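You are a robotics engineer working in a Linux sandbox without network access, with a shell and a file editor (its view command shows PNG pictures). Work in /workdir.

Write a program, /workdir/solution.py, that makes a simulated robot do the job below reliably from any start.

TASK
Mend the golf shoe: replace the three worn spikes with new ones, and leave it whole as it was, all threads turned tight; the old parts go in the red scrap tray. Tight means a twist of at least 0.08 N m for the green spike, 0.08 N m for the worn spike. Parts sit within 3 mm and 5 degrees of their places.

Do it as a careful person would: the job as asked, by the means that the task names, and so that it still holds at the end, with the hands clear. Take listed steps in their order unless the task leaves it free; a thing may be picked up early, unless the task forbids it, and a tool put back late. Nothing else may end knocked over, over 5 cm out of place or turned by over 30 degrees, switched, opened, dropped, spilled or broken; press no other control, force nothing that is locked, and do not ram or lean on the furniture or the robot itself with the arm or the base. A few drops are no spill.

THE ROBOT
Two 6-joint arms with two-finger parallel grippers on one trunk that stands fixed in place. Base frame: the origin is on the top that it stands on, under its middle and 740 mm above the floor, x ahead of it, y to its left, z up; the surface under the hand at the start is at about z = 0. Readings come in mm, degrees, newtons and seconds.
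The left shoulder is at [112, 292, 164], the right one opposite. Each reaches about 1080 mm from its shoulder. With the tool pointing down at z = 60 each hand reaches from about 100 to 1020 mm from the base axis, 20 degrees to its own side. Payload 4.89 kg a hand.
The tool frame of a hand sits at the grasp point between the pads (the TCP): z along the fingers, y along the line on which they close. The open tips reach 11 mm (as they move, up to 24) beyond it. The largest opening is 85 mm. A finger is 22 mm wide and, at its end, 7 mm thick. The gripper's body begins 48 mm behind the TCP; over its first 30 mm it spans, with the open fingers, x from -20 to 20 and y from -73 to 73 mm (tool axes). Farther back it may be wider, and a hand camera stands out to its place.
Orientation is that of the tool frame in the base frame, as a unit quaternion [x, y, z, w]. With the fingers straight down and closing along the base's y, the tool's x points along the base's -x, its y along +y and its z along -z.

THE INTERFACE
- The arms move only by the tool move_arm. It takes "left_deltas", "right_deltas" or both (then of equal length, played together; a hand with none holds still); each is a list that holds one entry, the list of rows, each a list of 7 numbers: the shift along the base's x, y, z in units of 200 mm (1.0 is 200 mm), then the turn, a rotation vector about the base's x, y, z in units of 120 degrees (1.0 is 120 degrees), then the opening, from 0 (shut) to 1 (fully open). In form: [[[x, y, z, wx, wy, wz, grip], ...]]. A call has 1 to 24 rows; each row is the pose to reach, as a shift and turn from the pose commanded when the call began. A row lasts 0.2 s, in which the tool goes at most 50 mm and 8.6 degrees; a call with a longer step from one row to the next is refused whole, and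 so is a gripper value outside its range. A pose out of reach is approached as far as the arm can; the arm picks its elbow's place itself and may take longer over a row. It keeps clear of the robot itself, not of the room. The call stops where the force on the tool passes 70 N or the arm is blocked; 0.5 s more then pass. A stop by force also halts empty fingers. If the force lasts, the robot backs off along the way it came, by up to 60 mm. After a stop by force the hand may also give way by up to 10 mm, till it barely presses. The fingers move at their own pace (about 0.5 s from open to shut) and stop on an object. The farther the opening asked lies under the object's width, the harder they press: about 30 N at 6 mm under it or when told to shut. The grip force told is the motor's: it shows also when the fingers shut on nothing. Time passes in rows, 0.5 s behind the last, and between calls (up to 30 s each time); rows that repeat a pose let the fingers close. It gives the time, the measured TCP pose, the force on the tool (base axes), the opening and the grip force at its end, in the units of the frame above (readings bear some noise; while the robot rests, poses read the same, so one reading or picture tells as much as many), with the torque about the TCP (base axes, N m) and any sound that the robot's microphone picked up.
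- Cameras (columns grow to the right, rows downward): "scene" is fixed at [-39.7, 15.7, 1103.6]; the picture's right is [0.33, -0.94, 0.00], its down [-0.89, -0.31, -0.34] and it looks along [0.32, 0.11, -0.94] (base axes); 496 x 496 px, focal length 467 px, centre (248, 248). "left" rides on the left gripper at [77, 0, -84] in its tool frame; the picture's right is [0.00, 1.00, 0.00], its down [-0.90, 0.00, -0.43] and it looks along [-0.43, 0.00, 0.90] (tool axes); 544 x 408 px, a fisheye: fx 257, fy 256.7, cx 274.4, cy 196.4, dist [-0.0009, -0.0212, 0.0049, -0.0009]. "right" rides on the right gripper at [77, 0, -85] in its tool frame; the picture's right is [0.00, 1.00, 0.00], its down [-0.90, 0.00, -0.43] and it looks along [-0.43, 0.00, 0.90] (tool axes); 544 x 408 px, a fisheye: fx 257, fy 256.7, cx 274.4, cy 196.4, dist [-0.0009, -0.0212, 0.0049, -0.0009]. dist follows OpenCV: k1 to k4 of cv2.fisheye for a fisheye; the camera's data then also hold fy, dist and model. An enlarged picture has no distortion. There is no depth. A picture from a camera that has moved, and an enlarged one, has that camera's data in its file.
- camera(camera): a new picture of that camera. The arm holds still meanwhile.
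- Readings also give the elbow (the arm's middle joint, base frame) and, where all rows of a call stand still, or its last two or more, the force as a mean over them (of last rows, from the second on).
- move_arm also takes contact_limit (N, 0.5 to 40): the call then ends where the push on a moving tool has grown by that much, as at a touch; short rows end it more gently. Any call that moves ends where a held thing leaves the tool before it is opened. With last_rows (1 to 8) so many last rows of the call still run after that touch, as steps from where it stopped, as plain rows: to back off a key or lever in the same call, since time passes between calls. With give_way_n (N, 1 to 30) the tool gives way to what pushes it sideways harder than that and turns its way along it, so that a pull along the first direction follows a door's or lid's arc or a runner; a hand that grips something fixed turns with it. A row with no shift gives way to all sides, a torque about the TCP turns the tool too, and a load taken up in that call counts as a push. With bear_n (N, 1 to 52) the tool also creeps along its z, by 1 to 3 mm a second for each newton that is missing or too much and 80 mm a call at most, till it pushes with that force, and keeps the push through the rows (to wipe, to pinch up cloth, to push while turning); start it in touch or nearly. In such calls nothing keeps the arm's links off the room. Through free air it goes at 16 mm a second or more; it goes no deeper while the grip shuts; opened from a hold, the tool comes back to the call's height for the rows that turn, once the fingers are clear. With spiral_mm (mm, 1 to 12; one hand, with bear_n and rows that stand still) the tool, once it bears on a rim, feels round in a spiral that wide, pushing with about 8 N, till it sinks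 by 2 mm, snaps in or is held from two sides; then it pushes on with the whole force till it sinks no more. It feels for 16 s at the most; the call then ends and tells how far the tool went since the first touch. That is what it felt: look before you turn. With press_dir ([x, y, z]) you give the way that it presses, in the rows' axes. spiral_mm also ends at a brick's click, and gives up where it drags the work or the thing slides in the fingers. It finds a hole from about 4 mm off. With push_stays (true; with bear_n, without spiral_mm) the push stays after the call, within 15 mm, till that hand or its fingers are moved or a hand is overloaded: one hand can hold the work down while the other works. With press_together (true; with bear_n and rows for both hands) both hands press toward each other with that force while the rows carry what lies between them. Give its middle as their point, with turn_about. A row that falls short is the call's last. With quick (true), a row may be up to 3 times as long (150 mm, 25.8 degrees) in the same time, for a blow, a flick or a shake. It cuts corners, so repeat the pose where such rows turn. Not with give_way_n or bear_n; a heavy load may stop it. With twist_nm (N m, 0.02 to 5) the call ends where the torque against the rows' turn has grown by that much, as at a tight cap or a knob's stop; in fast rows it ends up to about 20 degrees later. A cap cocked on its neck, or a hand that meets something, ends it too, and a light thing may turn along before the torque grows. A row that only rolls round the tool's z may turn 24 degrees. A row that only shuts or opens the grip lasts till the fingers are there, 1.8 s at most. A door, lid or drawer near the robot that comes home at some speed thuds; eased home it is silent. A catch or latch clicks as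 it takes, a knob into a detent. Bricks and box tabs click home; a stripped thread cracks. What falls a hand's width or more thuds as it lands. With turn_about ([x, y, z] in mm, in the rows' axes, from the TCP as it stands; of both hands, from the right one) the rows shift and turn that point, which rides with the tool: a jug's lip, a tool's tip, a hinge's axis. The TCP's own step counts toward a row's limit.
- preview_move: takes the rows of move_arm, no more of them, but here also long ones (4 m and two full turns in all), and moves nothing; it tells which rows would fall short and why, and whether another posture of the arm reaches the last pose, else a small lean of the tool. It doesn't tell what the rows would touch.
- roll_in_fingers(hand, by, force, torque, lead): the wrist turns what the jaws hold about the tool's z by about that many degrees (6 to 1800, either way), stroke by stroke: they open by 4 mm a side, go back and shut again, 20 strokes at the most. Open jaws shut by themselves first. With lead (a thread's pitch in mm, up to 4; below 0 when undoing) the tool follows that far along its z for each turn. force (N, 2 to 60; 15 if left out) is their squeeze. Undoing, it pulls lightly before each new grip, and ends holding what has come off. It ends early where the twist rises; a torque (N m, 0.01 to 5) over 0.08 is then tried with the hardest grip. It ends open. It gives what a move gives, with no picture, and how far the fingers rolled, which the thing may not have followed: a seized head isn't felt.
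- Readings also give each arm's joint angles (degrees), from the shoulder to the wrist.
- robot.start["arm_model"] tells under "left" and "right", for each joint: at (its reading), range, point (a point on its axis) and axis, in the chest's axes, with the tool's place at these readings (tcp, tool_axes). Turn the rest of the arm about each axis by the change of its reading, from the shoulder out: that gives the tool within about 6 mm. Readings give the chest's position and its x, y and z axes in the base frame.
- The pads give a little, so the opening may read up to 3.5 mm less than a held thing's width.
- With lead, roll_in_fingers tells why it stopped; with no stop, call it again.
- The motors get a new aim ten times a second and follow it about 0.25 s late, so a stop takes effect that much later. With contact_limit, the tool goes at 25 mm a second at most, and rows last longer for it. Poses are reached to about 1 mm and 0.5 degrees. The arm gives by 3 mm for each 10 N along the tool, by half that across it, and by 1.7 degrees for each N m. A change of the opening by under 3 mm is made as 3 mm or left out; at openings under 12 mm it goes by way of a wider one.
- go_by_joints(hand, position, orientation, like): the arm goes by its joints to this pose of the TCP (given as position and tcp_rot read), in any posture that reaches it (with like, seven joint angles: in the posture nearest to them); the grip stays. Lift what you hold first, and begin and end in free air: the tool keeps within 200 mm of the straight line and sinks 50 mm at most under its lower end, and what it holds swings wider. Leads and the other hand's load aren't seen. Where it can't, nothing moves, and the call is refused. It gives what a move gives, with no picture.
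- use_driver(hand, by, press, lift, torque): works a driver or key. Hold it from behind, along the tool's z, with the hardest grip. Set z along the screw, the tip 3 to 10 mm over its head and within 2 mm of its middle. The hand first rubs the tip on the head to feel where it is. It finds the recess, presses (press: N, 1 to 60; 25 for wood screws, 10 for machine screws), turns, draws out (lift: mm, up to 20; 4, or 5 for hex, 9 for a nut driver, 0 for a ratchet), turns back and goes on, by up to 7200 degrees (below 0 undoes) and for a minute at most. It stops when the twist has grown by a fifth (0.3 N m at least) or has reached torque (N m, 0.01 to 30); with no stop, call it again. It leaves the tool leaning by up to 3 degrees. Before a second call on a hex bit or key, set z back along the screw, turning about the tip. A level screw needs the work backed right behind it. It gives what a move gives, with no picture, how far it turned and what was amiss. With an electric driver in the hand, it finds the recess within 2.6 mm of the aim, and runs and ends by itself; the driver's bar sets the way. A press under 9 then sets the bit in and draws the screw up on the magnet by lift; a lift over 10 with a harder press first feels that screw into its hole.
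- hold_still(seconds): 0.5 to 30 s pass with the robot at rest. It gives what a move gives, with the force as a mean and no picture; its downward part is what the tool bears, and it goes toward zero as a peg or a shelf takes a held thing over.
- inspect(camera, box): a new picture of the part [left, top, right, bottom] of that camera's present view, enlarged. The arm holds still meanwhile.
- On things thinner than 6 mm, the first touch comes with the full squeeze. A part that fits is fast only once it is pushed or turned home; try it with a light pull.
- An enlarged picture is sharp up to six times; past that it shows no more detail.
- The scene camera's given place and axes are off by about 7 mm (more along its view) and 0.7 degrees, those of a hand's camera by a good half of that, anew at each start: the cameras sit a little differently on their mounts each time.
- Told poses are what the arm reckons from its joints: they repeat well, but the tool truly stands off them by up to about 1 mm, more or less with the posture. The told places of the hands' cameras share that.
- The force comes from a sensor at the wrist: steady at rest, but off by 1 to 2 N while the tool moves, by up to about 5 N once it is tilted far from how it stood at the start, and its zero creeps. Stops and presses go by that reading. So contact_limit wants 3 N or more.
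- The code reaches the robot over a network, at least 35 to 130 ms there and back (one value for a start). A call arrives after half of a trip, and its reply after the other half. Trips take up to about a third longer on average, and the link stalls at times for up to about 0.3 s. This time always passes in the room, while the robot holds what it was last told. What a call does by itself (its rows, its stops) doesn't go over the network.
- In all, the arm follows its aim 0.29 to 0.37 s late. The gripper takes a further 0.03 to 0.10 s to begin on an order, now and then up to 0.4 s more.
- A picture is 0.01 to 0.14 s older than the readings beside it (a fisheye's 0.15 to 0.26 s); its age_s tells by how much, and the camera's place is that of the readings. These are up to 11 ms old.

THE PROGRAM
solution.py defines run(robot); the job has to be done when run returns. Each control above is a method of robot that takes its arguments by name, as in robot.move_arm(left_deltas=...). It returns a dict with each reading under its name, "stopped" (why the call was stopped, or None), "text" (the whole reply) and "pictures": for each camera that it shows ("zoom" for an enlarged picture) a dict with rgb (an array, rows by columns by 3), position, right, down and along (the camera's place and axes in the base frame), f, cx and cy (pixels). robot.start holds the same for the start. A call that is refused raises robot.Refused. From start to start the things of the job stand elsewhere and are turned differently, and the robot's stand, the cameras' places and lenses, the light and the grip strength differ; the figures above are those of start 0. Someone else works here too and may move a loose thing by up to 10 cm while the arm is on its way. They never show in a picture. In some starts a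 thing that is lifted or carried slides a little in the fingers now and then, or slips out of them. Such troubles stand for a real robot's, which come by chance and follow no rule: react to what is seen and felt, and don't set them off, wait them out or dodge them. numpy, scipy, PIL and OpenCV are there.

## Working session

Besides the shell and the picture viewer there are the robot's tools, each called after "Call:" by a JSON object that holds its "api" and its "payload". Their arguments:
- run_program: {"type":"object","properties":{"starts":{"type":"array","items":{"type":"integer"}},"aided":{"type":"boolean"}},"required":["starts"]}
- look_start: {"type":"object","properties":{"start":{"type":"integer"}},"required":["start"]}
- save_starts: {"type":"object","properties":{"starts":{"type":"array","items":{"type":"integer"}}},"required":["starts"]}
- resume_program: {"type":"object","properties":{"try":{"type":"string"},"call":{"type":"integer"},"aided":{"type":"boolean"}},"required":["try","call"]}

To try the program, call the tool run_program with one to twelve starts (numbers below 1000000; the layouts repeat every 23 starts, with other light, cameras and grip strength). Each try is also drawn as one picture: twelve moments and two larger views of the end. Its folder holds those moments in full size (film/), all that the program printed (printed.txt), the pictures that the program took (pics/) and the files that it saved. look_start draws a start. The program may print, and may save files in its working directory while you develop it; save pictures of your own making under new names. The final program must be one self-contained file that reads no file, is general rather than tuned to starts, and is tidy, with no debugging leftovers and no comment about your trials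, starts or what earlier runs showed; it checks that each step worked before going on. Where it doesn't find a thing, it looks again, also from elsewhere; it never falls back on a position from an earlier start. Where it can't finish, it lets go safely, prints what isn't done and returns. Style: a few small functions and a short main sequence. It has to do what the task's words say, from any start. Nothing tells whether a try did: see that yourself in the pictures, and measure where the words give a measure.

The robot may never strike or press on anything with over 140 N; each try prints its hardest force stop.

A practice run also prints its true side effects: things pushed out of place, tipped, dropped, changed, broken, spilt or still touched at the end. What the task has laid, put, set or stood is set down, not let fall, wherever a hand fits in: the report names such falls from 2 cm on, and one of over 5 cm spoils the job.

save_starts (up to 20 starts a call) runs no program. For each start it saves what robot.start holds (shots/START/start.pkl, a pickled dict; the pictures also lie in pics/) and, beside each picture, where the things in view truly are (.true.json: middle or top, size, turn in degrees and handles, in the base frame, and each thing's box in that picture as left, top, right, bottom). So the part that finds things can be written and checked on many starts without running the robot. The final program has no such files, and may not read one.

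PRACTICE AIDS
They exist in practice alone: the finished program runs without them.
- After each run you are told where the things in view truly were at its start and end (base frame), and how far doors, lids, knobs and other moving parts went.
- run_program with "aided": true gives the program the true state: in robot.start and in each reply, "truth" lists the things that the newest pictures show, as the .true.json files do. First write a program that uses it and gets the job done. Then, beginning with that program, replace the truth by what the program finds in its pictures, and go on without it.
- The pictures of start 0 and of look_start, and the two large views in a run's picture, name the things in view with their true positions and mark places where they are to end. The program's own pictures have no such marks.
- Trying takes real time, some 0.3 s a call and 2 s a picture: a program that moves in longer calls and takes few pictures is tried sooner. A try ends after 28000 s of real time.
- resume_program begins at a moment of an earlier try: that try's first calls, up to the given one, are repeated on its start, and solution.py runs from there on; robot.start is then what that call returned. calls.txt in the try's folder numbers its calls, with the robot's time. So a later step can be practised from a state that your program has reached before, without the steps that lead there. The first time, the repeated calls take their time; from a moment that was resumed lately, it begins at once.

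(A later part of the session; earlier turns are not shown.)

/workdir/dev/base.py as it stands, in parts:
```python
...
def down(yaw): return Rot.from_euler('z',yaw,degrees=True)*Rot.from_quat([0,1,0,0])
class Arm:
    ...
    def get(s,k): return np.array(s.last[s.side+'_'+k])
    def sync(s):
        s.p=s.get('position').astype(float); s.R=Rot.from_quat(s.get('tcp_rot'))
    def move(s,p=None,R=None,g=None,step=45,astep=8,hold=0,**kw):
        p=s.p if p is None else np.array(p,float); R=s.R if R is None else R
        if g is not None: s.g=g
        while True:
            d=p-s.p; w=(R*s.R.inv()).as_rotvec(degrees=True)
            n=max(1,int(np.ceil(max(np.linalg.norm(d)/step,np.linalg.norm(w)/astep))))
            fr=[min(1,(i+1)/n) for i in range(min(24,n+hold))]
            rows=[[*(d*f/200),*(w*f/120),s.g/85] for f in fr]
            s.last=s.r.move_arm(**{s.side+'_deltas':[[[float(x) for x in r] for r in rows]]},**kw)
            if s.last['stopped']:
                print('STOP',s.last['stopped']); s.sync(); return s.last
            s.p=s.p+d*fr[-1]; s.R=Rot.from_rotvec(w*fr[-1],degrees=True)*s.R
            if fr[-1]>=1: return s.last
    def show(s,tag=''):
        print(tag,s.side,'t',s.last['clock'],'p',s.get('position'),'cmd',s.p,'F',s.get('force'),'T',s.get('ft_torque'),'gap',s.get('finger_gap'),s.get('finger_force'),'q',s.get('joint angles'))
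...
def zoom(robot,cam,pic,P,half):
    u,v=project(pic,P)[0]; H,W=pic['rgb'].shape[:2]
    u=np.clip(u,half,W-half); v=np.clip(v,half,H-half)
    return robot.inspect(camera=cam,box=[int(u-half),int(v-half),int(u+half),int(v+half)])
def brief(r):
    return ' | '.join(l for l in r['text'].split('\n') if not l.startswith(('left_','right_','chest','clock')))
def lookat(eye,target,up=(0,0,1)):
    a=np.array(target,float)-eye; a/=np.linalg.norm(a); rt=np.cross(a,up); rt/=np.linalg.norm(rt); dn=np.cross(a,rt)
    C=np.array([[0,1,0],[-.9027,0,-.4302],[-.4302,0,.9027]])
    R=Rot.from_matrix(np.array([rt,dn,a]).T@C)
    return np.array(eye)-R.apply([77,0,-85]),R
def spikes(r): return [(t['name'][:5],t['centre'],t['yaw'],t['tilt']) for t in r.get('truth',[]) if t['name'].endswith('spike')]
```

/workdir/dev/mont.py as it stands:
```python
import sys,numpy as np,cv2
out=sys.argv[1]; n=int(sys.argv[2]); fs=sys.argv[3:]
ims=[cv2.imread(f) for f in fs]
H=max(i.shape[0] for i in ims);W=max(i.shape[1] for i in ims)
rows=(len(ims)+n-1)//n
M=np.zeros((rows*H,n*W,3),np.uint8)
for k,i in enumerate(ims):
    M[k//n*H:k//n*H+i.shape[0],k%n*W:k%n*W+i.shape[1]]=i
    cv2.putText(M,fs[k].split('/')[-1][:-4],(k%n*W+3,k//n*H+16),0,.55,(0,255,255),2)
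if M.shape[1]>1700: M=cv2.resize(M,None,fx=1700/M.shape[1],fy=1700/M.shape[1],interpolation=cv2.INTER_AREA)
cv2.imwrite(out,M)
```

Call:
{"api": "run_program", "payload": {"starts": [21], "aided": true}}

```text
start 21: the program ran to its end; ended at 61 s after 34 calls; force stops 0; side effects: none; picture: runs/004_start21/film.png
truly, at the start (base frame, mm): green spike middle [255.0, -6.0, 141.0], turned -90.0 degrees; green spike middle [371.0, 309.0, 8.0], turned 11.0 degrees; green spike middle [290.0, 511.0, 8.0], turned -34.0 degrees; green spike middle [207.0, 116.0, 141.0], turned -90.0 degrees; green spike middle [259.0, 166.0, 141.0], turned -90.0 degrees; green spike middle [328.0, 241.0, 8.0], turned -167.0 degrees; green spike middle [228.0, 216.0, 141.0], turned -90.0 degrees; worn spike middle [215.0, -6.0, 141.0], turned -90.0 degrees; worn spike middle [258.0, 116.0, 141.0], turned -90.0 degrees; worn spike middle [202.0, 166.0, 141.0], turned -90.0 degrees; red scrap tray top [310.0, -170.0, 4.0], turned -90.0 degrees; leaflet middle [567.0, 398.0, 133.0], turned -101.0 degrees; red scrap tray middle [310.0, -170.0, 13.0], turned -90.0 degrees
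truly, at the end (base frame, mm): green spike middle [255.0, -6.0, 141.0], turned -90.0 degrees; green spike middle [371.0, 309.0, 8.0], turned 11.0 degrees; green spike middle [290.0, 511.0, 8.0], turned -34.0 degrees; green spike middle [207.0, 116.0, 141.0], turned -90.0 degrees; green spike middle [259.0, 166.0, 141.0], turned -90.0 degrees; green spike middle [328.0, 241.0, 8.0], turned -167.0 degrees; green spike middle [228.0, 216.0, 141.0], turned -90.0 degrees; worn spike middle [215.0, -6.0, 141.0], turned -90.0 degrees; worn spike middle [311.0, -170.0, 12.0], turned 90.0 degrees; worn spike middle [202.0, 166.0, 141.0], turned -90.0 degrees; red scrap tray top [310.0, -170.0, 4.0], turned -90.0 degrees; spike holder middle [300.0, 370.0, 9.0], turned -90.0 degrees; leaflet middle [567.0, 398.0, 133.0], turned -101.0 degrees; red scrap tray middle [310.0, -170.0, 13.0], turned -90.0 degrees
115.6 195.6] F [ 0.4 -0.2 -0.7] T [ 0.03  0.06 -0.01] gap 24.0 22.1 q [  56.3   12.3    0.    98.8  110.7   90.3 -153.4]
[('green', [255.0, -6.0, 141.0], -90.0, 0), ('green', [371.0, 309.0, 8.0], 11.0, 0), ('green', [290.0, 511.0, 8.0], -34.0, 0), ('green', [207.0, 116.0, 141.0], -90.0, 0), ('green', [259.0, 166.0, 141.0], -90.0, 0), ('green', [328.0, 241.0, 8.0], -167.0, 0), ('green', [228.0, 216.0, 141.0], -90.0, 0), ('worn ', [215.0, -6.0, 141.0], -90.0, 0), ('worn ', [258.0, 116.0, 174.0], -150.0, 0), ('worn ', [202.0, 166.0, 141.0], -90.0, 0)]
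[('green', [255.0, -6.0, 141.0], -90.0, 0), ('green', [371.0, 309.0, 8.0], 11.0, 0), ('green', [290.0, 511.0, 8.0], -34.0, 0), ('green', [207.0, 116.0, 141.0], -90.0, 0), ('green', [259.0, 166.0, 141.0], -90.0, 0), ('green', [328.0, 241.0, 8.0], -167.0, 0), ('green', [228.0, 216.0, 141.0], -90.0, 0), ('worn ', [215.0, -6.0, 141.0], -90.0, 0), ('worn ', [258.0, 176.0, 178.0], 90.0, 0), ('worn ', [202.0, 166.0, 141.0], -90.0, 0)]
STOP stopped in row 8 (right hand): the force on the tool changed by as much as was asked; the commanded pose now lies on the row's line, as far along as the tool got
tray right t 46.2 p [ 310.1 -169.8   33.3] cmd [ 310.1 -169.8   33.3] F [ 0.7 -0.6  0.7] T [0.09 0.09 0.  ] gap 24.0 21.7 q [ 22.8  -1.    0.  144.1 143.   90.  -67.7]
[('green', [255.0, -6.0, 141.0], -90.0, 0), ('green', [371.0, 309.0, 8.0], 11.0, 0), ('green', [290.0, 511.0, 8.0], -34.0, 0), ('green', [207.0, 116.0, 141.0], -90.0, 0), ('green', [259.0, 166.0, 141.0], -90.0, 0), ('green', [328.0, 241.0, 8.0], -167.0, 0), ('green', [228.0, 216.0, 141.0], -90.0, 0), ('worn ', [215.0, -6.0, 141.0], -90.0, 0), ('worn ', [311.0, -170.0, 12.0], 90.0, 0), ('worn ', [202.0, 166.0, 141.0], -90.0, 0)]
[384.38 244.85   9.52]
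STOP stopped in row 1 (right hand): the arm was blocked (forearm on something outside); the commanded pose is now the measured one
 right t 59.9 p [384.1 244.5 151.2] cmd [384.1 244.5 151.2] F [ 5.1 -1.2  1.7] T [-0.19 -0.13  0.68] gap 85.2 0.0 q [ 35.3  52.5   0.   98.6 226.2  24.3 166.2]
[('green', [255.0, -6.0, 141.0], -90.0, 0), ('green', [371.0, 309.0, 8.0], 11.0, 0), ('green', [290.0, 511.0, 8.0], -34.0, 0), ('green', [207.0, 116.0, 141.0], -90.0, 0), ('green', [259.0, 166.0, 141.0], -90.0, 0), ('green', [328.0, 241.0, 8.0], -167.0, 0), ('green', [228.0, 216.0, 141.0], -90.0, 0), ('worn ', [215.0, -6.0, 141.0], -90.0, 0), ('worn ', [311.0, -170.0, 12.0], 90.0, 0), ('worn ', [202.0, 166.0, 141.0], -90.0, 0)]
```

```bash
cd /workdir; grep -v "^\[('" runs/004_start21/printed.txt | cut -c1-600| head -20; python3 dev/mont.py dev/a.png 4 $(ls runs/004_start21/pics/*.png | tail -n +4)
```

```text
 right t 3.1 p [258.  116.3 259.7] cmd [258. 116. 260.] F [ 0.3 -0.5 -0.1] T [0.06 0.03 0.01] gap 36.4 0.1 q [ 56.1   9.8   0.   92.1 101.9  89.8 -33.9]
[355.99 107.39 152.27] [[-0.01  0.09 -1.  ]
 [ 0.    1.    0.09]
 [ 1.   -0.   -0.01]]
[311.07 158.61 187.22] [[ 0.46  0.63 -0.63]
 [ 0.37 -0.78 -0.51]
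 [-0.81 -0.   -0.59]]
 right t 6.0 p [258.2 116.6 175. ] cmd [258. 116. 175.] F [ 0.  -0.7  0.6] T [0.1  0.   0.01] gap 36.4 0.1 q [ 56.1  13.4   0.  100.7 114.1  89.9 -33.8]
STOP stopped in row 10 (right hand): the force on the tool changed by as much as was asked; the commanded pose now lies on the row's line, as far along as the tool got
touch right t 8.4 p [258.  116.2 160.2] cmd [258.  116.2 160.2] F [0.4 0.  1.1] T [-0.02  0.05  0.01] gap 36.4 0.3 q [ 56.1  14.2   0.  102.  116.2  89.9 -33.7]
right joints allow a turn about the tool's z of: [200.0, -140.0] | head pan, tilt: [14.9, 64.4] | stopped in row 10 (right hand): the force on the tool changed by as much as was asked; the commanded pose now lies on the row's line, as far along as the tool got
 right t 9.3 p [257.9 116.2 162.3] cmd [258.  116.2 162.7] F [ 0.6 -0.1 -0.4] T [0.   0.09 0.01] gap 36.4 0.1 q [ 56.1  14.1   0.  101.9 115.9  89.9 -33.8]
roll right t 31.9 p [257.1 115.6 170.6] cmd [258.  116.2 162.7] F [ 0.4 -0.4 -0.5] T [0.06 0.06 0.  ] gap 24.0 21.9 q [  56.3   13.7    0.   101.   114.3   90.3 -153.4]
head pan, tilt: [14.9, 64.4] | fingers rolled: -300.0 | strokes: 3 | stopped: it has come off its thread and is still held it has come off its thread and is still held [ 0.97  0.26 -0.    0.  ]
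lift right t 34.4 p [256.9 115.4 195.7] cmd [257.1 115.6 195.6] F [ 0.4 -0.2 -0.7] T [ 0.03  0.06 -0.01] gap 24.0 22.1 q [  56.3   12.3    0.    98.8  110.7   90.3 -153.4]
STOP stopped in row 8 (right hand): the force on the tool changed by as much as was asked; the commanded pose now lies on the row's line, as far along as the tool got
tray right t 46.2 p [ 310.1 -169.8   33.3] cmd [ 310.1 -169.8   33.3] F [ 0.7 -0.6  0.7] T [0.09 0.09 0.  ] gap 24.0 21.7 q [ 22.8  -1.    0.  144.1 143.   90.  -67.7]
[384.38 244.85   9.52]
STOP stopped in row 1 (right hand): the arm was blocked (forearm on something outside); the commanded pose is now the measured one
 right t 59.9 p [384.1 244.5 151.2] cmd [384.1 244.5 151.2] F [ 5.1 -1.2  1.7] T [-0.19 -0.13  0.68] gap 85.2 0.0 q [ 35.3  52.5   0.   98.6 226.2  24.3 166.2]
```

View /workdir/dev/a.png

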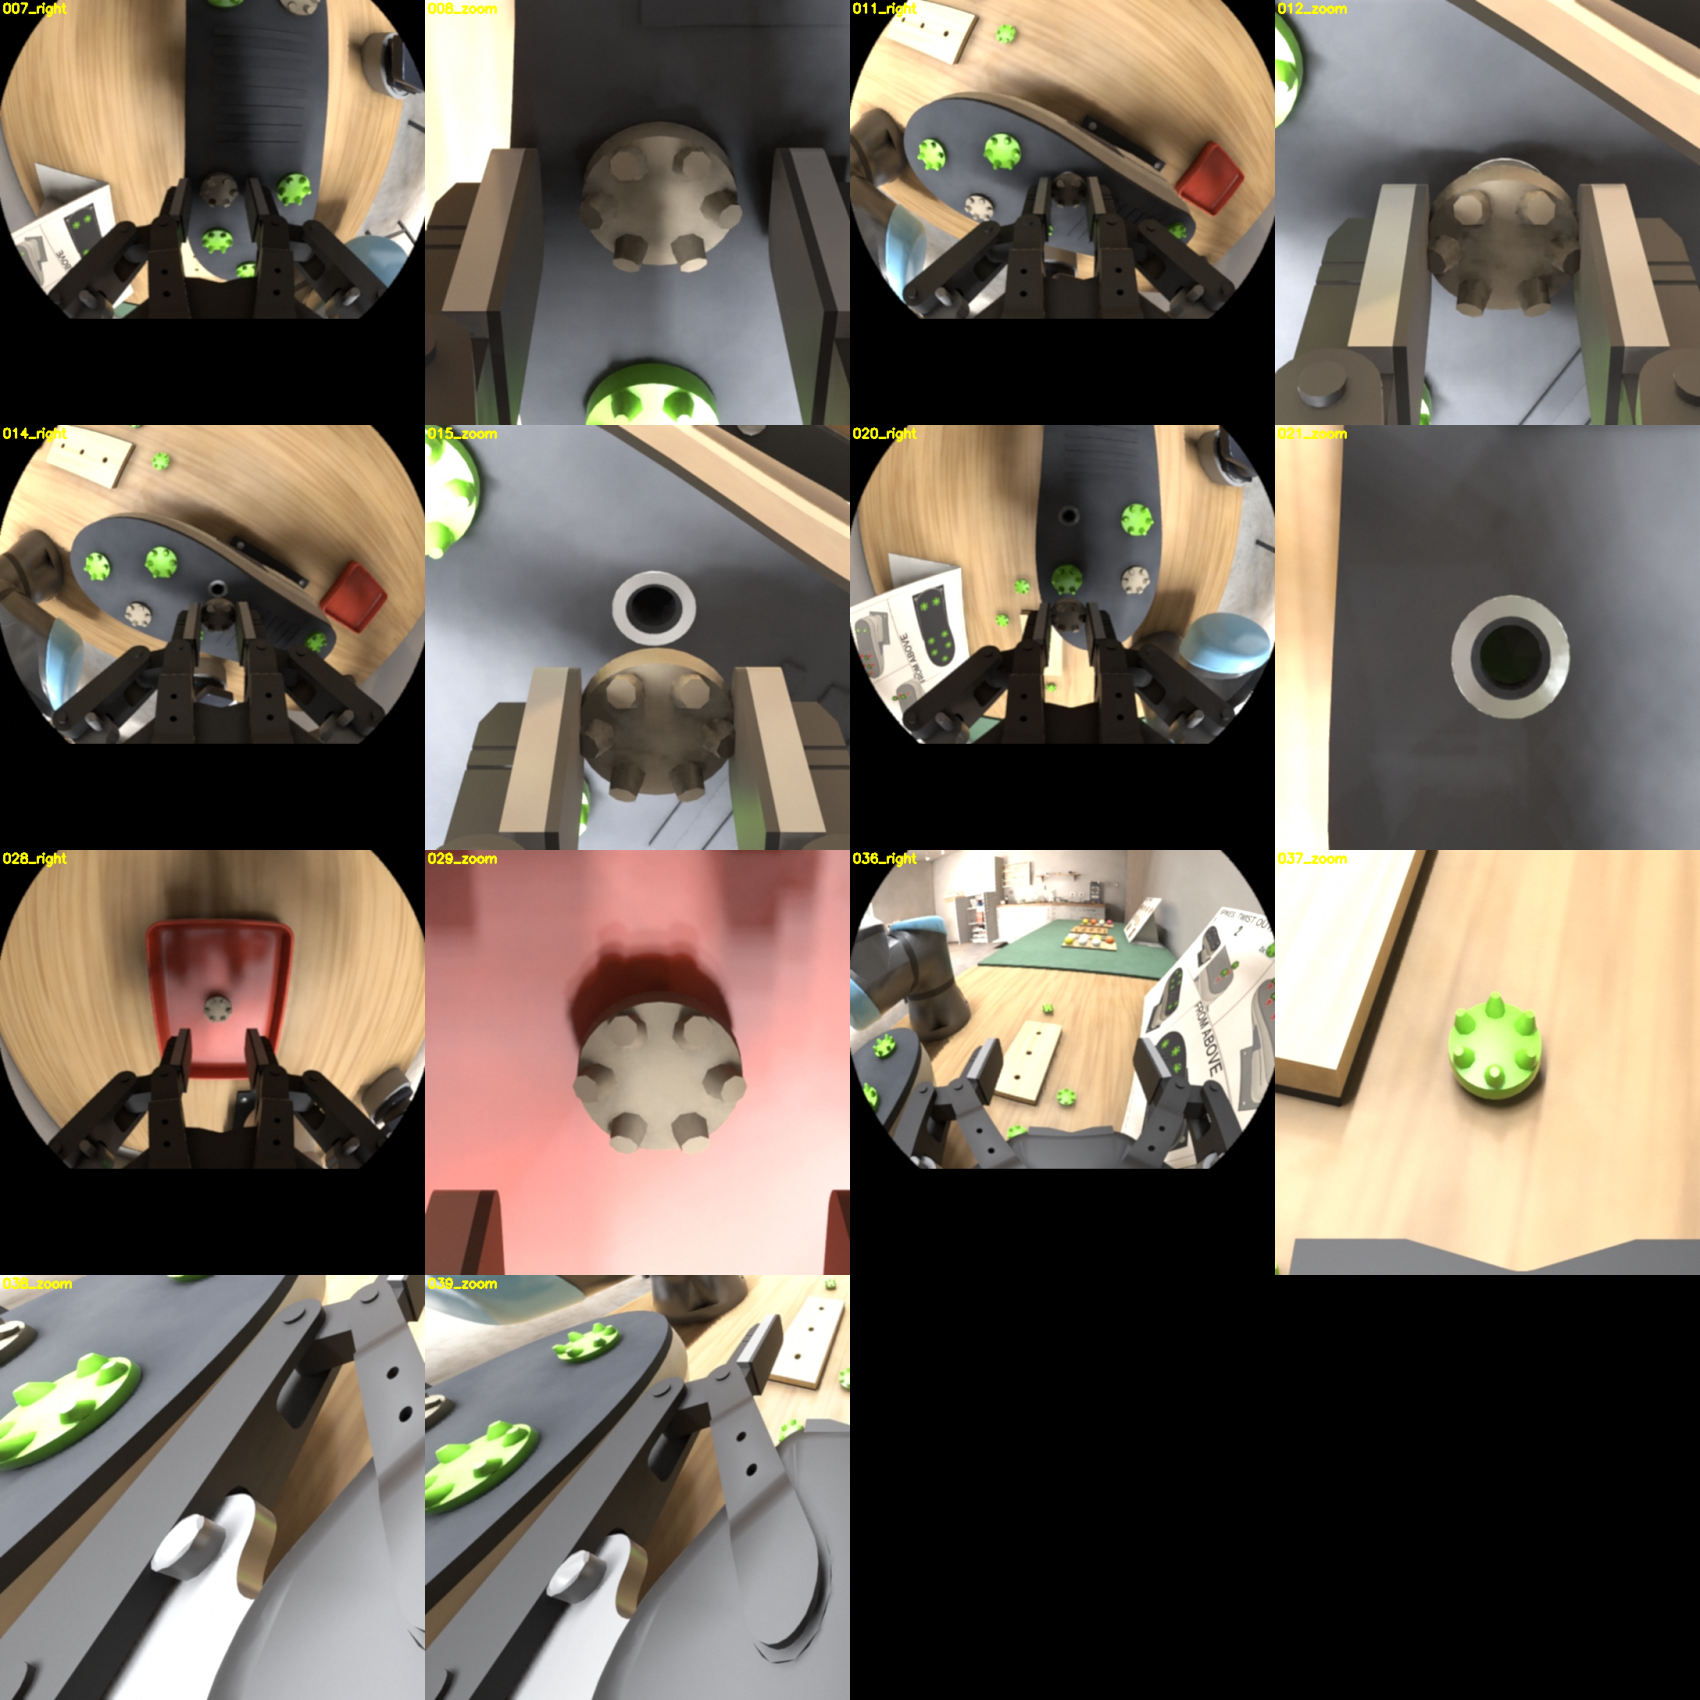

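```bash
cd /workdir; cat runs/004_start21/calls.txt | tr '\n' ';'; cat > dev/e3.py <<'E'
def run(robot):
    robot.start=robot.hold_still(seconds=.5)
    L=Arm(robot,'left');R=Arm(robot,'right')
    W=np.array([258,116,141.]); G=np.array([371,309,8.])
    def near(P,tag=''):
        r=robot.camera(camera='right');pic=r['pictures']['right']
        print(tag,[s for s in spikes(r) if np.linalg.norm(np.array(s[1])-P)<30]); return pic
    R.move([310,-170,220],down(90),g=36); R.move([371,309,220]); R.move([371,309,50]); R.move([371,309,29],step=3,contact_limit=6); R.show()
    zoom(robot,'right',near(G),G,45)
    R.move(g=15,hold=3); R.show('grip')
    R.move([371,309,220]); zoom(robot,'right',near(R.p),R.p-[0,0,20],45)
    R.move([258,116,220]); R.move([258,116,175]); 
    p,Q=lookat([400,260,215],W+[0,0,0],up=(0,0,1))
    R.move([258,116,160],step=1,contact_limit=4); R.show('touch'); zoom(robot,'right',near(W),W,45)
    for i in range(8):
        r=R.move(R=Rot.from_euler('z',-24,degrees=True)*R.R,astep=6,bear_n=4,twist_nm=0.1); R.sync(); R.show('turn'); print([s for s in spikes(r) if np.linalg.norm(np.array(s[1])-W)<30],brief(r)[75:])
    zoom(robot,'right',near(W),W,45)
    for i in range(2):
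        R.last=r=robot.roll_in_fingers(hand='right',by=720,lead=1.0,force=25,torque=0.15); R.show('roll'); print(brief(r))
        zoom(robot,'right',near(W),W,45)
    R.sync(); R.move(R.p+[0,0,40],g=36);  zoom(robot,'right',near(W),W,45)
    W=np.array([207,116,141.])
    R.move([207,116,200],down(90)); R.move([207,116,162],step=5)
    R.last=r=robot.roll_in_fingers(hand='right',by=720,lead=1.0,force=25,torque=0.15); R.show('roll'); print(brief(r))
    zoom(robot,'right',near(W),W,45)
    R.sync(); R.move(R.p+[0,0,40],g=36)
E
cat dev/base.py dev/e3.py > solution.py
```

```text
1 3.1 s move_arm;2 4.9 s move_arm;3 6.0 s move_arm;4 8.4 s move_arm;5 9.3 s move_arm;6 9.3 s camera;7 9.4 s inspect;8 31.9 s roll_in_fingers;9 31.9 s camera;10 32.0 s inspect;11 34.4 s move_arm;12 34.5 s camera;13 34.5 s inspect;14 35.6 s move_arm;15 39.2 s move_arm;16 40.3 s move_arm;17 40.3 s camera;18 40.4 s inspect;19 42.6 s move_arm;20 44.1 s move_arm;21 46.2 s move_arm;22 47.2 s move_arm;23 48.3 s move_arm;24 48.3 s camera;25 48.4 s inspect;26 49.8 s move_arm;27 52.0 s move_arm;28 57.2 s move_arm;29 59.9 s move_arm;30 60.0 s camera;31 60.0 s inspect;32 60.0 s inspect;33 60.1 s inspect;34 61.0 s move_arm;
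```

Call:
{"api": "resume_program", "payload": {"try": "runs/004_start21", "call": 23, "aided": true}}

```text
start 21: the program ran to its end; ended at 93 s after 41 calls; force stops 0; side effects: none; picture: runs/005_start21/film.png
truly, at the start (base frame, mm): green spike middle [255.0, -6.0, 141.0], turned -90.0 degrees; green spike middle [371.0, 309.0, 8.0], turned 11.0 degrees; green spike middle [290.0, 511.0, 8.0], turned -34.0 degrees; green spike middle [207.0, 116.0, 141.0], turned -90.0 degrees; green spike middle [259.0, 166.0, 141.0], turned -90.0 degrees; green spike middle [328.0, 241.0, 8.0], turned -167.0 degrees; green spike middle [228.0, 216.0, 141.0], turned -90.0 degrees; worn spike middle [215.0, -6.0, 141.0], turned -90.0 degrees; worn spike middle [258.0, 116.0, 141.0], turned -90.0 degrees; worn spike middle [202.0, 166.0, 141.0], turned -90.0 degrees; red scrap tray top [310.0, -170.0, 4.0], turned -90.0 degrees; leaflet middle [567.0, 398.0, 133.0], turned -101.0 degrees; red scrap tray middle [310.0, -170.0, 13.0], turned -90.0 degrees
truly, at the end (base frame, mm): green spike middle [255.0, -6.0, 141.0], turned -90.0 degrees; green spike middle [371.0, 309.0, 8.0], turned 11.0 degrees; green spike middle [290.0, 511.0, 8.0], turned -34.0 degrees; green spike middle [207.0, 116.0, 141.0], turned -90.0 degrees; green spike middle [259.0, 166.0, 141.0], turned -90.0 degrees; green spike middle [328.0, 241.0, 8.0], turned -167.0 degrees; green spike middle [228.0, 216.0, 141.0], turned -90.0 degrees; worn spike middle [215.0, -6.0, 141.0], turned -90.0 degrees; worn spike middle [311.0, -170.0, 12.0], turned 90.0 degrees; worn spike middle [202.0, 166.0, 141.0], turned -90.0 degrees; red scrap tray top [310.0, -170.0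, 4.0], turned -90.0 degrees; red scrap tray middle [310.0, -170.0, 13.0], turned -90.0 degrees; spike holder middle [300.0, 370.0, 9.0], turned -90.0 degrees; leaflet middle [567.0, 398.0, 133.0], turned -101.0 degrees
5  70.2 161.3] cmd [252.5  70.2 161.3] F [ 0.1 -0.1  1.4] T [0.01 0.02 0.  ] gap 14.8 0.1 q [ 53.8   8.3   0.  109.2 117.6  90.  -36.2]
 []
turn right t 68.4 p [252.1  70.  161.7] cmd [252.1  70.  161.7] F [-1.  -1.9  3.2] T [0.08 0.11 0.05] gap 14.8 0.0 q [ 53.9   8.4   0.  109.  117.2  90.1 -11.9]
[] , tilt: [14.9, 64.4]
turn right t 70.0 p [252.7  70.6 161.6] cmd [252.7  70.6 161.6] F [ 1.  -1.1  3.9] T [0.1  0.06 0.02] gap 14.8 0.0 q [ 53.9   8.4   0.  109.1 117.5  90.1  12.1]
[] , tilt: [14.9, 64.4]
turn right t 71.7 p [251.9  70.6 161.5] cmd [251.9  70.6 161.5] F [-0.5 -1.8  3. ] T [0.05 0.03 0.03] gap 14.4 0.1 q [ 53.9   8.4   0.  109.  117.2  90.   36.3]
[] , tilt: [14.9, 64.4]
turn right t 73.3 p [252.2  71.  161.5] cmd [252.2  71.  161.5] F [ 0.6 -0.4  3.5] T [0.05 0.01 0.04] gap 14.8 0.0 q [ 53.9   8.5   0.  108.9 117.3  90.   60.1]
[] , tilt: [14.9, 64.4]
turn right t 75.0 p [252.4  70.4 161.5] cmd [252.4  70.4 161.5] F [-0.3 -0.8  4. ] T [0.05 0.12 0.04] gap 14.8 0.2 q [ 53.8   8.4   0.  109.  117.3  90.   84.2]
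[]  tilt: [14.9, 64.4]
turn right t 76.4 p [252.7  70.5 161.5] cmd [252.7  70.5 161.5] F [-0.1 -0.9  3.4] T [ 0.07 -0.05  0.05] gap 14.8 0.0 q [ 53.8   8.5   0.  109.  117.2  90.  108.2]
[]  tilt: [14.9, 64.4]
turn right t 78.1 p [252.5  70.4 161.5] cmd [252.5  70.4 161.5] F [ 1.5 -0.9  5.1] T [-0.05 -0.01  0.05] gap 14.8 0.2 q [ 53.8   8.4   0.  109.  117.3  90.  132.2]
[]  tilt: [14.9, 64.4]
turn right t 79.8 p [252.6  70.4 161.5] cmd [252.6  70.4 161.5] F [ 0.9 -0.8  3.7] T [0.03 0.15 0.03] gap 14.8 0.1 q [ 53.8   8.4   0.  109.  117.3  90.  156.1]
[]  tilt: [14.9, 64.4]
 []
roll right t 82.4 p [252.5  70.3 161.4] cmd [252.6  70.4 161.5] F [ 0.3 -0.5  0.3] T [ 0.08  0.04 -0.02] gap 0.0 17.8 q [ 53.8   8.4   0.  109.  117.3  90.  156.1]
head pan, tilt: [14.9, 64.4] | fingers rolled: 0.0 | strokes: 0 | stopped: the jaws are shut, and hold nothing
 []
roll right t 84.6 p [252.5  70.3 161.4] cmd [252.6  70.4 161.5] F [ 0.5 -0.4  0.3] T [ 0.07  0.06 -0.02] gap 0.0 17.5 q [ 53.8   8.4   0.  109.  117.3  90.  156.1]
head pan, tilt: [14.9, 64.4] | fingers rolled: 0.0 | strokes: 0 | stopped: the jaws are shut, and hold nothing
 []
 []
roll right t 92.2 p [248.2  75.2 163.3] cmd [207. 116. 162.] F [0.2 0.1 0.7] T [0.   0.03 0.  ] gap 0.0 17.5 q [ 54.6   8.7   0.  108.4 116.9  90.  175.3]
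head pan, tilt: [14.9, 64.4] | fingers rolled: 0.0 | strokes: 0 | stopped: the jaws are shut, and hold nothing
 [('green', [207.0, 116.0, 141.0], -90.0, 0)]
```

```bash
cd /workdir; head -12 runs/005_start21/printed.txt | cut -c1-300; tail -5 runs/005_start21/printed.txt | cut -c1-300; cat runs/005_start21/calls.txt | tr '\n' ';' | cut -c400-900
```

```text
 right t 57.1 p [365.7 263.7  28.7] cmd [371. 309.  29.] F [0.5 0.2 1.3] T [-0.02  0.08  0.  ] gap 35.6 0.1 q [ 55.6  44.4   0.   75.8 120.4  90.  -34.4]
 [('green', [371.0, 309.0, 8.0], 11.0, 0)]
grip right t 58.9 p [365.7 263.7  28.7] cmd [371. 309.  29.] F [0.2 0.  1.3] T [0.   0.03 0.  ] gap 14.8 0.1 q [ 55.6  44.4   0.   75.8 120.4  90.  -34.4]
 []
STOP stopped in row 15 (right hand): the force on the tool changed by as much as was asked; the commanded pose now lies on the row's line, as far along as the tool got
touch right t 66.8 p [252.5  70.2 161.3] cmd [252.5  70.2 161.3] F [ 0.1 -0.1  1.4] T [0.01 0.02 0.  ] gap 14.8 0.1 q [ 53.8   8.3   0.  109.2 117.6  90.  -36.2]
 []
turn right t 68.4 p [252.1  70.  161.7] cmd [252.1  70.  161.7] F [-1.  -1.9  3.2] T [0.08 0.11 0.05] gap 14.8 0.0 q [ 53.9   8.4   0.  109.  117.2  90.1 -11.9]
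[] , tilt: [14.9, 64.4]
turn right t 70.0 p [252.7  70.6 161.6] cmd [252.7  70.6 161.6] F [ 1.  -1.1  3.9] T [0.1  0.06 0.02] gap 14.8 0.0 q [ 53.9   8.4   0.  109.1 117.5  90.1  12.1]
[] , tilt: [14.9, 64.4]
turn right t 71.7 p [251.9  70.6 161.5] cmd [251.9  70.6 161.5] F [-0.5 -1.8  3. ] T [0.05 0.03 0.03] gap 14.4 0.1 q [ 53.9   8.4   0.  109.  117.2  90.   36.3]
 []
 []
roll right t 92.2 p [248.2  75.2 163.3] cmd [207. 116. 162.] F [0.2 0.1 0.7] T [0.   0.03 0.  ] gap 0.0 17.5 q [ 54.6   8.7   0.  108.4 116.9  90.  175.3]
head pan, tilt: [14.9, 64.4] | fingers rolled: 0.0 | strokes: 0 | stopped: the jaws are shut, and hold nothing
 [('green', [207.0, 116.0, 141.0], -90.0, 0)]
 48.3 s move_arm;24 49.3 s hold_still;25 50.8 s move_arm;26 53.6 s move_arm;27 55.1 s move_arm;28 57.1 s move_arm;29 57.2 s camera;30 57.2 s inspect;31 58.9 s move_arm;32 60.5 s move_arm;33 60.6 s camera;34 60.6 s inspect;35 62.3 s move_arm;36 63.1 s move_arm;37 66.8 s move_arm;38 66.9 s camera;39 66.9 s inspect;40 68.4 s move_arm;41 70.0 s move_arm;42 71.7 s move_arm;43 73.3 s move_arm;44 75.0 s move_arm;45 76.4 s move_arm;46 78.1 s move_arm;47 79.8 s move_arm;48 79.8 s camera;49 79.9 s inspect;
```

```bash
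cd /workdir; cat > dev/kin.py <<'E'
MIRROR={'right':1.,'left':-1.}
def fk(side,q):
    """q (...,6) degrees -> joints points, tcp, R"""
    q=np.radians(np.asarray(q,float)); m=MIRROR[side]
    a,b,c,d,e,f=np.moveaxis(q,-1,0)[...,None]
    X,Y,Z=np.eye(3); Y=Y*m
    out=np.cos(a)*X+np.sin(a)*Y; lat=np.cos(a)*Y-np.sin(a)*X
    lean=lambda t:np.sin(t)*out+np.cos(t)*Z
    base=60*X-420*Y+163.9*Z+0*out
    sh=base+138*lat; e1=sh+425*lean(b); e2=e1-131*lat; w1=e2+392*lean(b+c); w2=w1+127*lat
    k=lean(b+c-d+np.pi/2); w3=w2+100*k
    n=-lean(b+c-d)
    z=np.sin(e)*n+np.cos(e)*lat
    s=np.sin(e)*lat-np.cos(e)*n
    x=-np.cos(f)*k+np.sin(f)*s
    return np.stack([base,sh,e1,e2,w1,w2,w3],-2),w3+242*z,np.stack([x,np.cross(z,x),z],-1)
def jmove(A,q1,g=None):
    q0=np.delete(A.get('joint angles'),2); q1=np.array(q1,float)
    n=int(np.abs(q1-q0).max()/3)+2
    _,P,M=fk(A.side,np.linspace(q0,q1,n+1)[1:])
    if g is not None: A.g=g
    for i in range(0,n,24):
        rows=[[*((p-A.p)/200),*((Rot.from_matrix(m)*A.R.inv()).as_rotvec(degrees=True)/120),A.g/85] for p,m in zip(P[i:i+24],M[i:i+24])]
        A.last=A.r.move_arm(**{A.side+'_deltas':[np.array(rows).tolist()]})
        A.p=P[i:i+24][-1]; A.R=Rot.from_matrix(M[i:i+24][-1])
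        if A.last['stopped'] or np.linalg.norm(A.p-A.get('position'))>4:
            print('JSTOP',brief(A.last)); A.sync(); return
E
cat dev/base.py dev/kin.py > /tmp/t.py; cat >> /tmp/t.py <<'E'
for side,q in [('left',[-22.3,-10.6,87.9,77.4,90,-22.3]),('right',[33,12.8,68.8,81.5,90,33]),('right',[35.3,52.5,98.6,226.2,24.3,166.2]),('right',[56.4,-2.5,111.3,108.8,90.3,-33.7]),('left',[90,-40,90,50,90,0])]:
    J,p,R=fk(side,q); print(p,J[3],Rot.from_matrix(R).as_quat())
print(lookat([400,170,95],[371,309,8.])[1].as_quat(),down(90).as_quat())
E
python3 /tmp/t.py
python3 - <<'E'
s=open('/workdir/dev/base.py').read()
s=s.replace("            if fr[-1]>=1: return s.last","            if 'bear_n' not in kw and np.linalg.norm(s.p-s.get('position'))>4:\n                print('SHORT',s.p,s.get('position'),brief(s.last)); s.sync(); return s.last\n            if fr[-1]>=1: return s.last")
open('/workdir/dev/base.py','w').write(s)
s=open('/workdir/dev/e3.py').read()
s=s.replace("    R.move([310,-170,220],down(90),g=36);","    jmove(L,[0,-40,90,50,90,0]); jmove(L,[90,-40,90,50,90,0]); L.show()\n    R.move([310,-170,220],down(90),g=36);")
s+='''
    R.move([380,0,300],down(90)); R.show('pose')
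    jmove(L,[0,-40,90,50,90,0]); jmove(L,[-20,-10,88,78,90,-20]); L.move([400,450,430],down(-90))
    p,Q=lookat([380,330,400],[380,0,380],up=(0,0,-1)); L.move(p,Q); L.show()
    for yaw in (0,90):
        R.move(R=down(yaw)); pic=robot.camera(camera='left')['pictures']['left']; r=zoom(robot,'left',pic,[380,0,390],110)
        pickle.dump((R.last,r['pictures']['zoom']),open(f'g{yaw}.pkl','wb'))
    L.move([400,450,430],down(-90));jmove(L,[0,-40,90,50,90,0]); jmove(L,[90,-40,90,50,90,0])
    R.move([380,0,300],down(180))
    p,Q=lookat([430,50,330],[0,50,250],up=(0,0,-1)); R.move(p,Q,g=85); R.show(); robot.camera(camera='right')
    R.move([400,100,300],down(180)); R.move([400,100,30]); robot.camera(camera='right'); R.move([400,100,300])
    R.move([160,0,300],down(90)); R.move([140,0,220],down(90)); robot.camera(camera='right')
    robot.camera(camera='scene')
'''
open('/workdir/dev/e3.py','w').write(s)
E
cat dev/base.py dev/kin.py dev/e3.py > solution.py
```

```text
[485.24 449.57 426.  ] [ -9.68 383.86 581.65] [-0.  1.  0.  0.]
[474.73   9.11 393.43] [ 135.16 -362.85  578.34] [-0.  1. -0. -0.]
[384.44 244.15 150.47] [ 331.14 -219.45  422.62] [ 0.47  0.58  0.42 -0.52]
[199.88  30.39 220.17] [  43.91 -431.57  588.5 ] [ 0.71 -0.71  0.   -0.  ]
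[-74.   292.9  499.44] [ 53.   693.18 489.47] [ 0.71  0.71 -0.    0.  ]
[ 0.47  0.58  0.42 -0.52] [-0.71  0.71  0.    0.  ]
```

Call:
{"api": "resume_program", "payload": {"try": "runs/004_start21", "call": 23, "aided": true}}

```text
start 21: the program ran to its end; ended at 206 s after 72 calls; force stops 0; side effects: none; picture: runs/006_start21/film.png
truly, at the start (base frame, mm): green spike middle [255.0, -6.0, 141.0], turned -90.0 degrees; green spike middle [371.0, 309.0, 8.0], turned 11.0 degrees; green spike middle [290.0, 511.0, 8.0], turned -34.0 degrees; green spike middle [207.0, 116.0, 141.0], turned -90.0 degrees; green spike middle [259.0, 166.0, 141.0], turned -90.0 degrees; green spike middle [328.0, 241.0, 8.0], turned -167.0 degrees; green spike middle [228.0, 216.0, 141.0], turned -90.0 degrees; worn spike middle [215.0, -6.0, 141.0], turned -90.0 degrees; worn spike middle [258.0, 116.0, 141.0], turned -90.0 degrees; worn spike middle [202.0, 166.0, 141.0], turned -90.0 degrees; red scrap tray top [310.0, -170.0, 4.0], turned -90.0 degrees; leaflet middle [567.0, 398.0, 133.0], turned -101.0 degrees; red scrap tray middle [310.0, -170.0, 13.0], turned -90.0 degrees
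truly, at the end (base frame, mm): green spike middle [255.0, -6.0, 141.0], turned -90.0 degrees; green spike middle [258.0, 116.0, 141.0], turned 103.0 degrees; green spike middle [290.0, 511.0, 8.0], turned -34.0 degrees; green spike middle [207.0, 116.0, 141.0], turned -88.0 degrees; green spike middle [259.0, 166.0, 141.0], turned -90.0 degrees; green spike middle [228.0, 216.0, 141.0], turned -90.0 degrees; worn spike middle [215.0, -6.0, 141.0], turned -90.0 degrees; worn spike middle [311.0, -170.0, 12.0], turned 90.0 degrees; worn spike middle [202.0, 166.0, 141.0], turned -90.0 degrees; red scrap tray top [310.0, -170.0, 4.0], turned -90.0 degrees; red scrap tray middle [310.0, -170.0, 13.0], turned -90.0 degrees
6.6 p [258.  114.9 163.1] cmd [258.  114.9 163.1] F [ 0.1 -0.8  3.3] T [0.05 0.13 0.02] gap 23.2 21.3 q [ 56.2  13.9   0.  102.  115.9  90.3  86.4]
[('green', [258.0, 116.0, 142.0], -107.0, 0)]  tilt: [14.9, 64.4]
turn right t 88.3 p [257.7 114.8 162.9] cmd [257.7 114.8 162.9] F [ 0.1 -4.4  4. ] T [0.09 0.03 0.01] gap 23.2 21.6 q [ 56.2  14.    0.  101.9 115.8  90.3 110.6]
[('green', [258.0, 116.0, 142.0], -131.0, 0)]  tilt: [14.9, 64.4]
turn right t 89.9 p [257.6 114.8 162.6] cmd [257.6 114.8 162.6] F [-3.3 -4.3  2.7] T [-0.02 -0.07  0.01] gap 23.2 21.6 q [ 56.2  14.1   0.  101.8 115.5  90.1 134.4]
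[('green', [258.0, 116.0, 142.0], -155.0, 0)]  tilt: [14.9, 64.4]
turn right t 91.6 p [257.5 114.7 162.3] cmd [257.5 114.7 162.3] F [-1.7 -4.3  3.9] T [-0.05  0.22  0.  ] gap 23.2 21.7 q [ 56.2  14.1   0.  101.8 115.4  90.1 158.2]
[('green', [258.0, 116.0, 142.0], -179.0, 0)]  tilt: [14.9, 64.4]
 [('green', [258.0, 116.0, 142.0], -179.0, 0)]
roll right t 115.5 p [257.6 115.5 161.4] cmd [257.5 114.7 162.3] F [ 0.5 -0.4  0. ] T [0.05 0.06 0.01] gap 35.6 0.0 q [ 56.3  14.1   0.  101.9 115.8  90.3  77.2]
head pan, tilt: [14.9, 64.4] | fingers rolled: 91.0 | strokes: 3 | stopped: the twist at the wrist rose to the torque asked for
 [('green', [258.0, 116.0, 141.0], 101.0, 0)]
roll right t 127.2 p [257.6 115.4 161.6] cmd [257.5 114.7 162.3] F [ 0.3 -0.7  0. ] T [0.09 0.04 0.01] gap 36.4 0.0 q [ 56.3  14.1   0.  101.9 115.8  90.3  83.3]
head pan, tilt: [14.9, 64.4] | fingers rolled: 1.0 | strokes: 2 | stopped: the twist at the wrist rose to the torque asked for
 [('green', [258.0, 116.0, 141.0], 103.0, 0)]
 [('green', [258.0, 116.0, 141.0], 103.0, 0)]
roll right t 146.3 p [206.6 115.9 162.5] cmd [207. 116. 162.] F [ 0.3 -0.5  0.2] T [0.07 0.05 0.  ] gap 35.6 0.0 q [ 60.8  12.    0.  104.6 116.8  90.1 -24.4]
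head pan, tilt: [14.9, 64.4] | fingers rolled: 0.0 | strokes: 2 | stopped: the twist at the wrist rose to the torque asked for
 [('green', [207.0, 116.0, 141.0], -88.0, 0)]
pose right t 149.1 p [380.3  -0.5 300.4] cmd [380.   0. 300.] F [ 0.  -0.1 -0.4] T [0.01 0.01 0.  ] gap 35.6 0.0 q [ 38.    3.    0.   93.7  96.6  90.1 -51.9]
 left t 165.0 p [379.7 218.6 425.8] cmd [380.   218.35 426.24] F [ 0.7 -2.8  1.3] T [ 0.37  0.08 -0.09] gap 85.2 0.1 q [ -26.6  -24.2    0.   106.2   42.9   38.7 -136.1]
 right t 195.8 p [316.5  50.3 342.3] cmd [315.97  50.   342.29] F [ 1.4 -2.6 -0.4] T [ 0.21  0.09 -0.28] gap 85.2 0.1 q [  34.2   25.     0.    63.5   39.9   62.7 -158.1]
```

```bash
cd /workdir; d=$(ls -d runs/* | tail -1); head -24 $d/printed.txt | cut -c1-200 | sed 's/cmd \[[^]]*\]//'; ls $d $d/pics | grep -v json | tr '\n' ' '
```

```text
 left t 60.1 p [-73.8 293.1 499. ]  F [ 0.3 -0.1  0. ] T [0.05 0.05 0.01] gap 85.2 0.0 q [ 89.7 -40.2   0.   90.2  50.1  89.9  -0.3]
 right t 68.0 p [371.1 308.5  28.2]  F [ 0.1 -0.4  0.1] T [0.06 0.01 0.03] gap 35.6 0.0 q [ 57.2  50.1   0.   64.8 114.8  90.1 -32.8]
 [('green', [371.0, 309.0, 8.0], 11.0, 0)]
grip right t 69.8 p [371.2 308.5  28.5]  F [ 0.3 -0.2  0.4] T [0.03 0.04 0.01] gap 23.6 21.2 q [ 57.2  50.1   0.   64.8 114.8  90.1 -32.8]
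 [('green', [372.0, 309.0, 199.0], 12.0, 0)]
STOP stopped in row 12 (right hand): the force on the tool changed by as much as was asked; the commanded pose now lies on the row's line, as far along as the tool got
touch right t 78.7 p [257.6 115.8 164.9]  F [ 0.4 -0.4  0.2] T [ 0.07  0.14 -0.02] gap 23.6 21.6 q [ 56.1  13.9   0.  101.7 115.5  89.9 -33.8]
 [('green', [258.0, 116.0, 144.0], 11.0, 0)]
turn right t 80.4 p [257.9 115.7 164.5]  F [ 0.3 -1.7  5.5] T [ 0.08  0.17 -0.01] gap 23.6 21.5 q [ 56.1  13.9   0.  101.8 115.5  89.9  -9.6]
[('green', [258.0, 116.0, 143.0], -13.0, 0)] , tilt: [14.9, 64.4]
turn right t 81.9 p [258.  115.4 164.2]  F [ 1.9 -1.1  3. ] T [ 0.07  0.32 -0.01] gap 23.6 22.2 q [ 56.   13.8   0.  101.9 115.8  89.7  14.6]
[('green', [258.0, 116.0, 143.0], -37.0, 0)] , tilt: [14.9, 64.4]
turn right t 83.5 p [258.2 115.3 163.8]  F [ 0.6 -1.5  3.6] T [0.22 0.12 0.  ] gap 23.2 20.9 q [ 56.1  13.9   0.  101.9 115.7  89.9  38.5]
[('green', [258.0, 116.0, 143.0], -60.0, 0)] , tilt: [14.9, 64.4]
turn right t 85.2 p [258.1 115.2 163.3]  F [-0.1 -0.7  3.4] T [0.02 0.06 0.02] gap 23.2 20.8 q [ 56.2  13.9   0.  102.  116.   90.2  62.3]
[('green', [258.0, 116.0, 143.0], -83.0, 0)] , tilt: [14.9, 64.4]
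turn right t 86.6 p [258.  114.9 163.1]  F [ 0.1 -0.8  3.3] T [0.05 0.13 0.02] gap 23.2 21.3 q [ 56.2  13.9   0.  102.  115.9  90.3  86.4]
[('green', [258.0, 116.0, 142.0], -107.0, 0)]  tilt: [14.9, 64.4]
turn right t 88.3 p [257.7 114.8 162.9]  F [ 0.1 -4.4  4. ] T [0.09 0.03 0.01] gap 23.2 21.6 q [ 56.2  14.    0.  101.9 115.8  90.3 110.6]
[('green', [258.0, 116.0, 142.0], -131.0, 0)]  tilt: [14.9, 64.4]
turn right t 89.9 p [257.6 114.8 162.6]  F [-3.3 -4.3  2.7] T [-0.02 -0.07  0.01] gap 23.2 21.6 q [ 56.2  14.1   0.  101.8 115.5  90.1 134.4]
[('green', [258.0, 116.0, 142.0], -155.0, 0)]  tilt: [14.9, 64.4]
turn right t 91.6 p [257.5 114.7 162.3]  F [-1.7 -4.3  3.9] T [-0.05  0.22  0.  ] gap 23.2 21.7 q [ 56.2  14.1   0.  101.8 115.4  90.1 158.2]
[('green', [258.0, 116.0, 142.0], -179.0, 0)]  tilt: [14.9, 64.4]
runs/006_start21: calls.txt film film.png g0.pkl g90.pkl pics printed.txt solution.py  runs/006_start21/pics: 041_right.png 042_zoom.png 046_right.png 047_zoom.png 052_right.png 053_zoom.png 064_right.png 065_zoom.png 068_right.png 069_zoom.png 072_right.png 073_zoom.png 075_right.png 076_zoom.png 082_right.png 083_zoom.png 094_left.png 095_zoom.png 097_left.png 098_zoom.png 109_right.png 112_right.png 117_right.png 118_scene.png 
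```

```bash
cd /workdir; d=runs/006_start21/pics; python3 dev/mont.py dev/a.png 3 $d/095_zoom.png $d/098_zoom.png $d/047_zoom.png $d/109_right.png $d/112_right.png $d/117_right.png; python3 -c "
import cv2;i=cv2.imread('dev/a.png');cv2.imwrite('dev/a.png',i[:952])"
```

```text
(no output)
```

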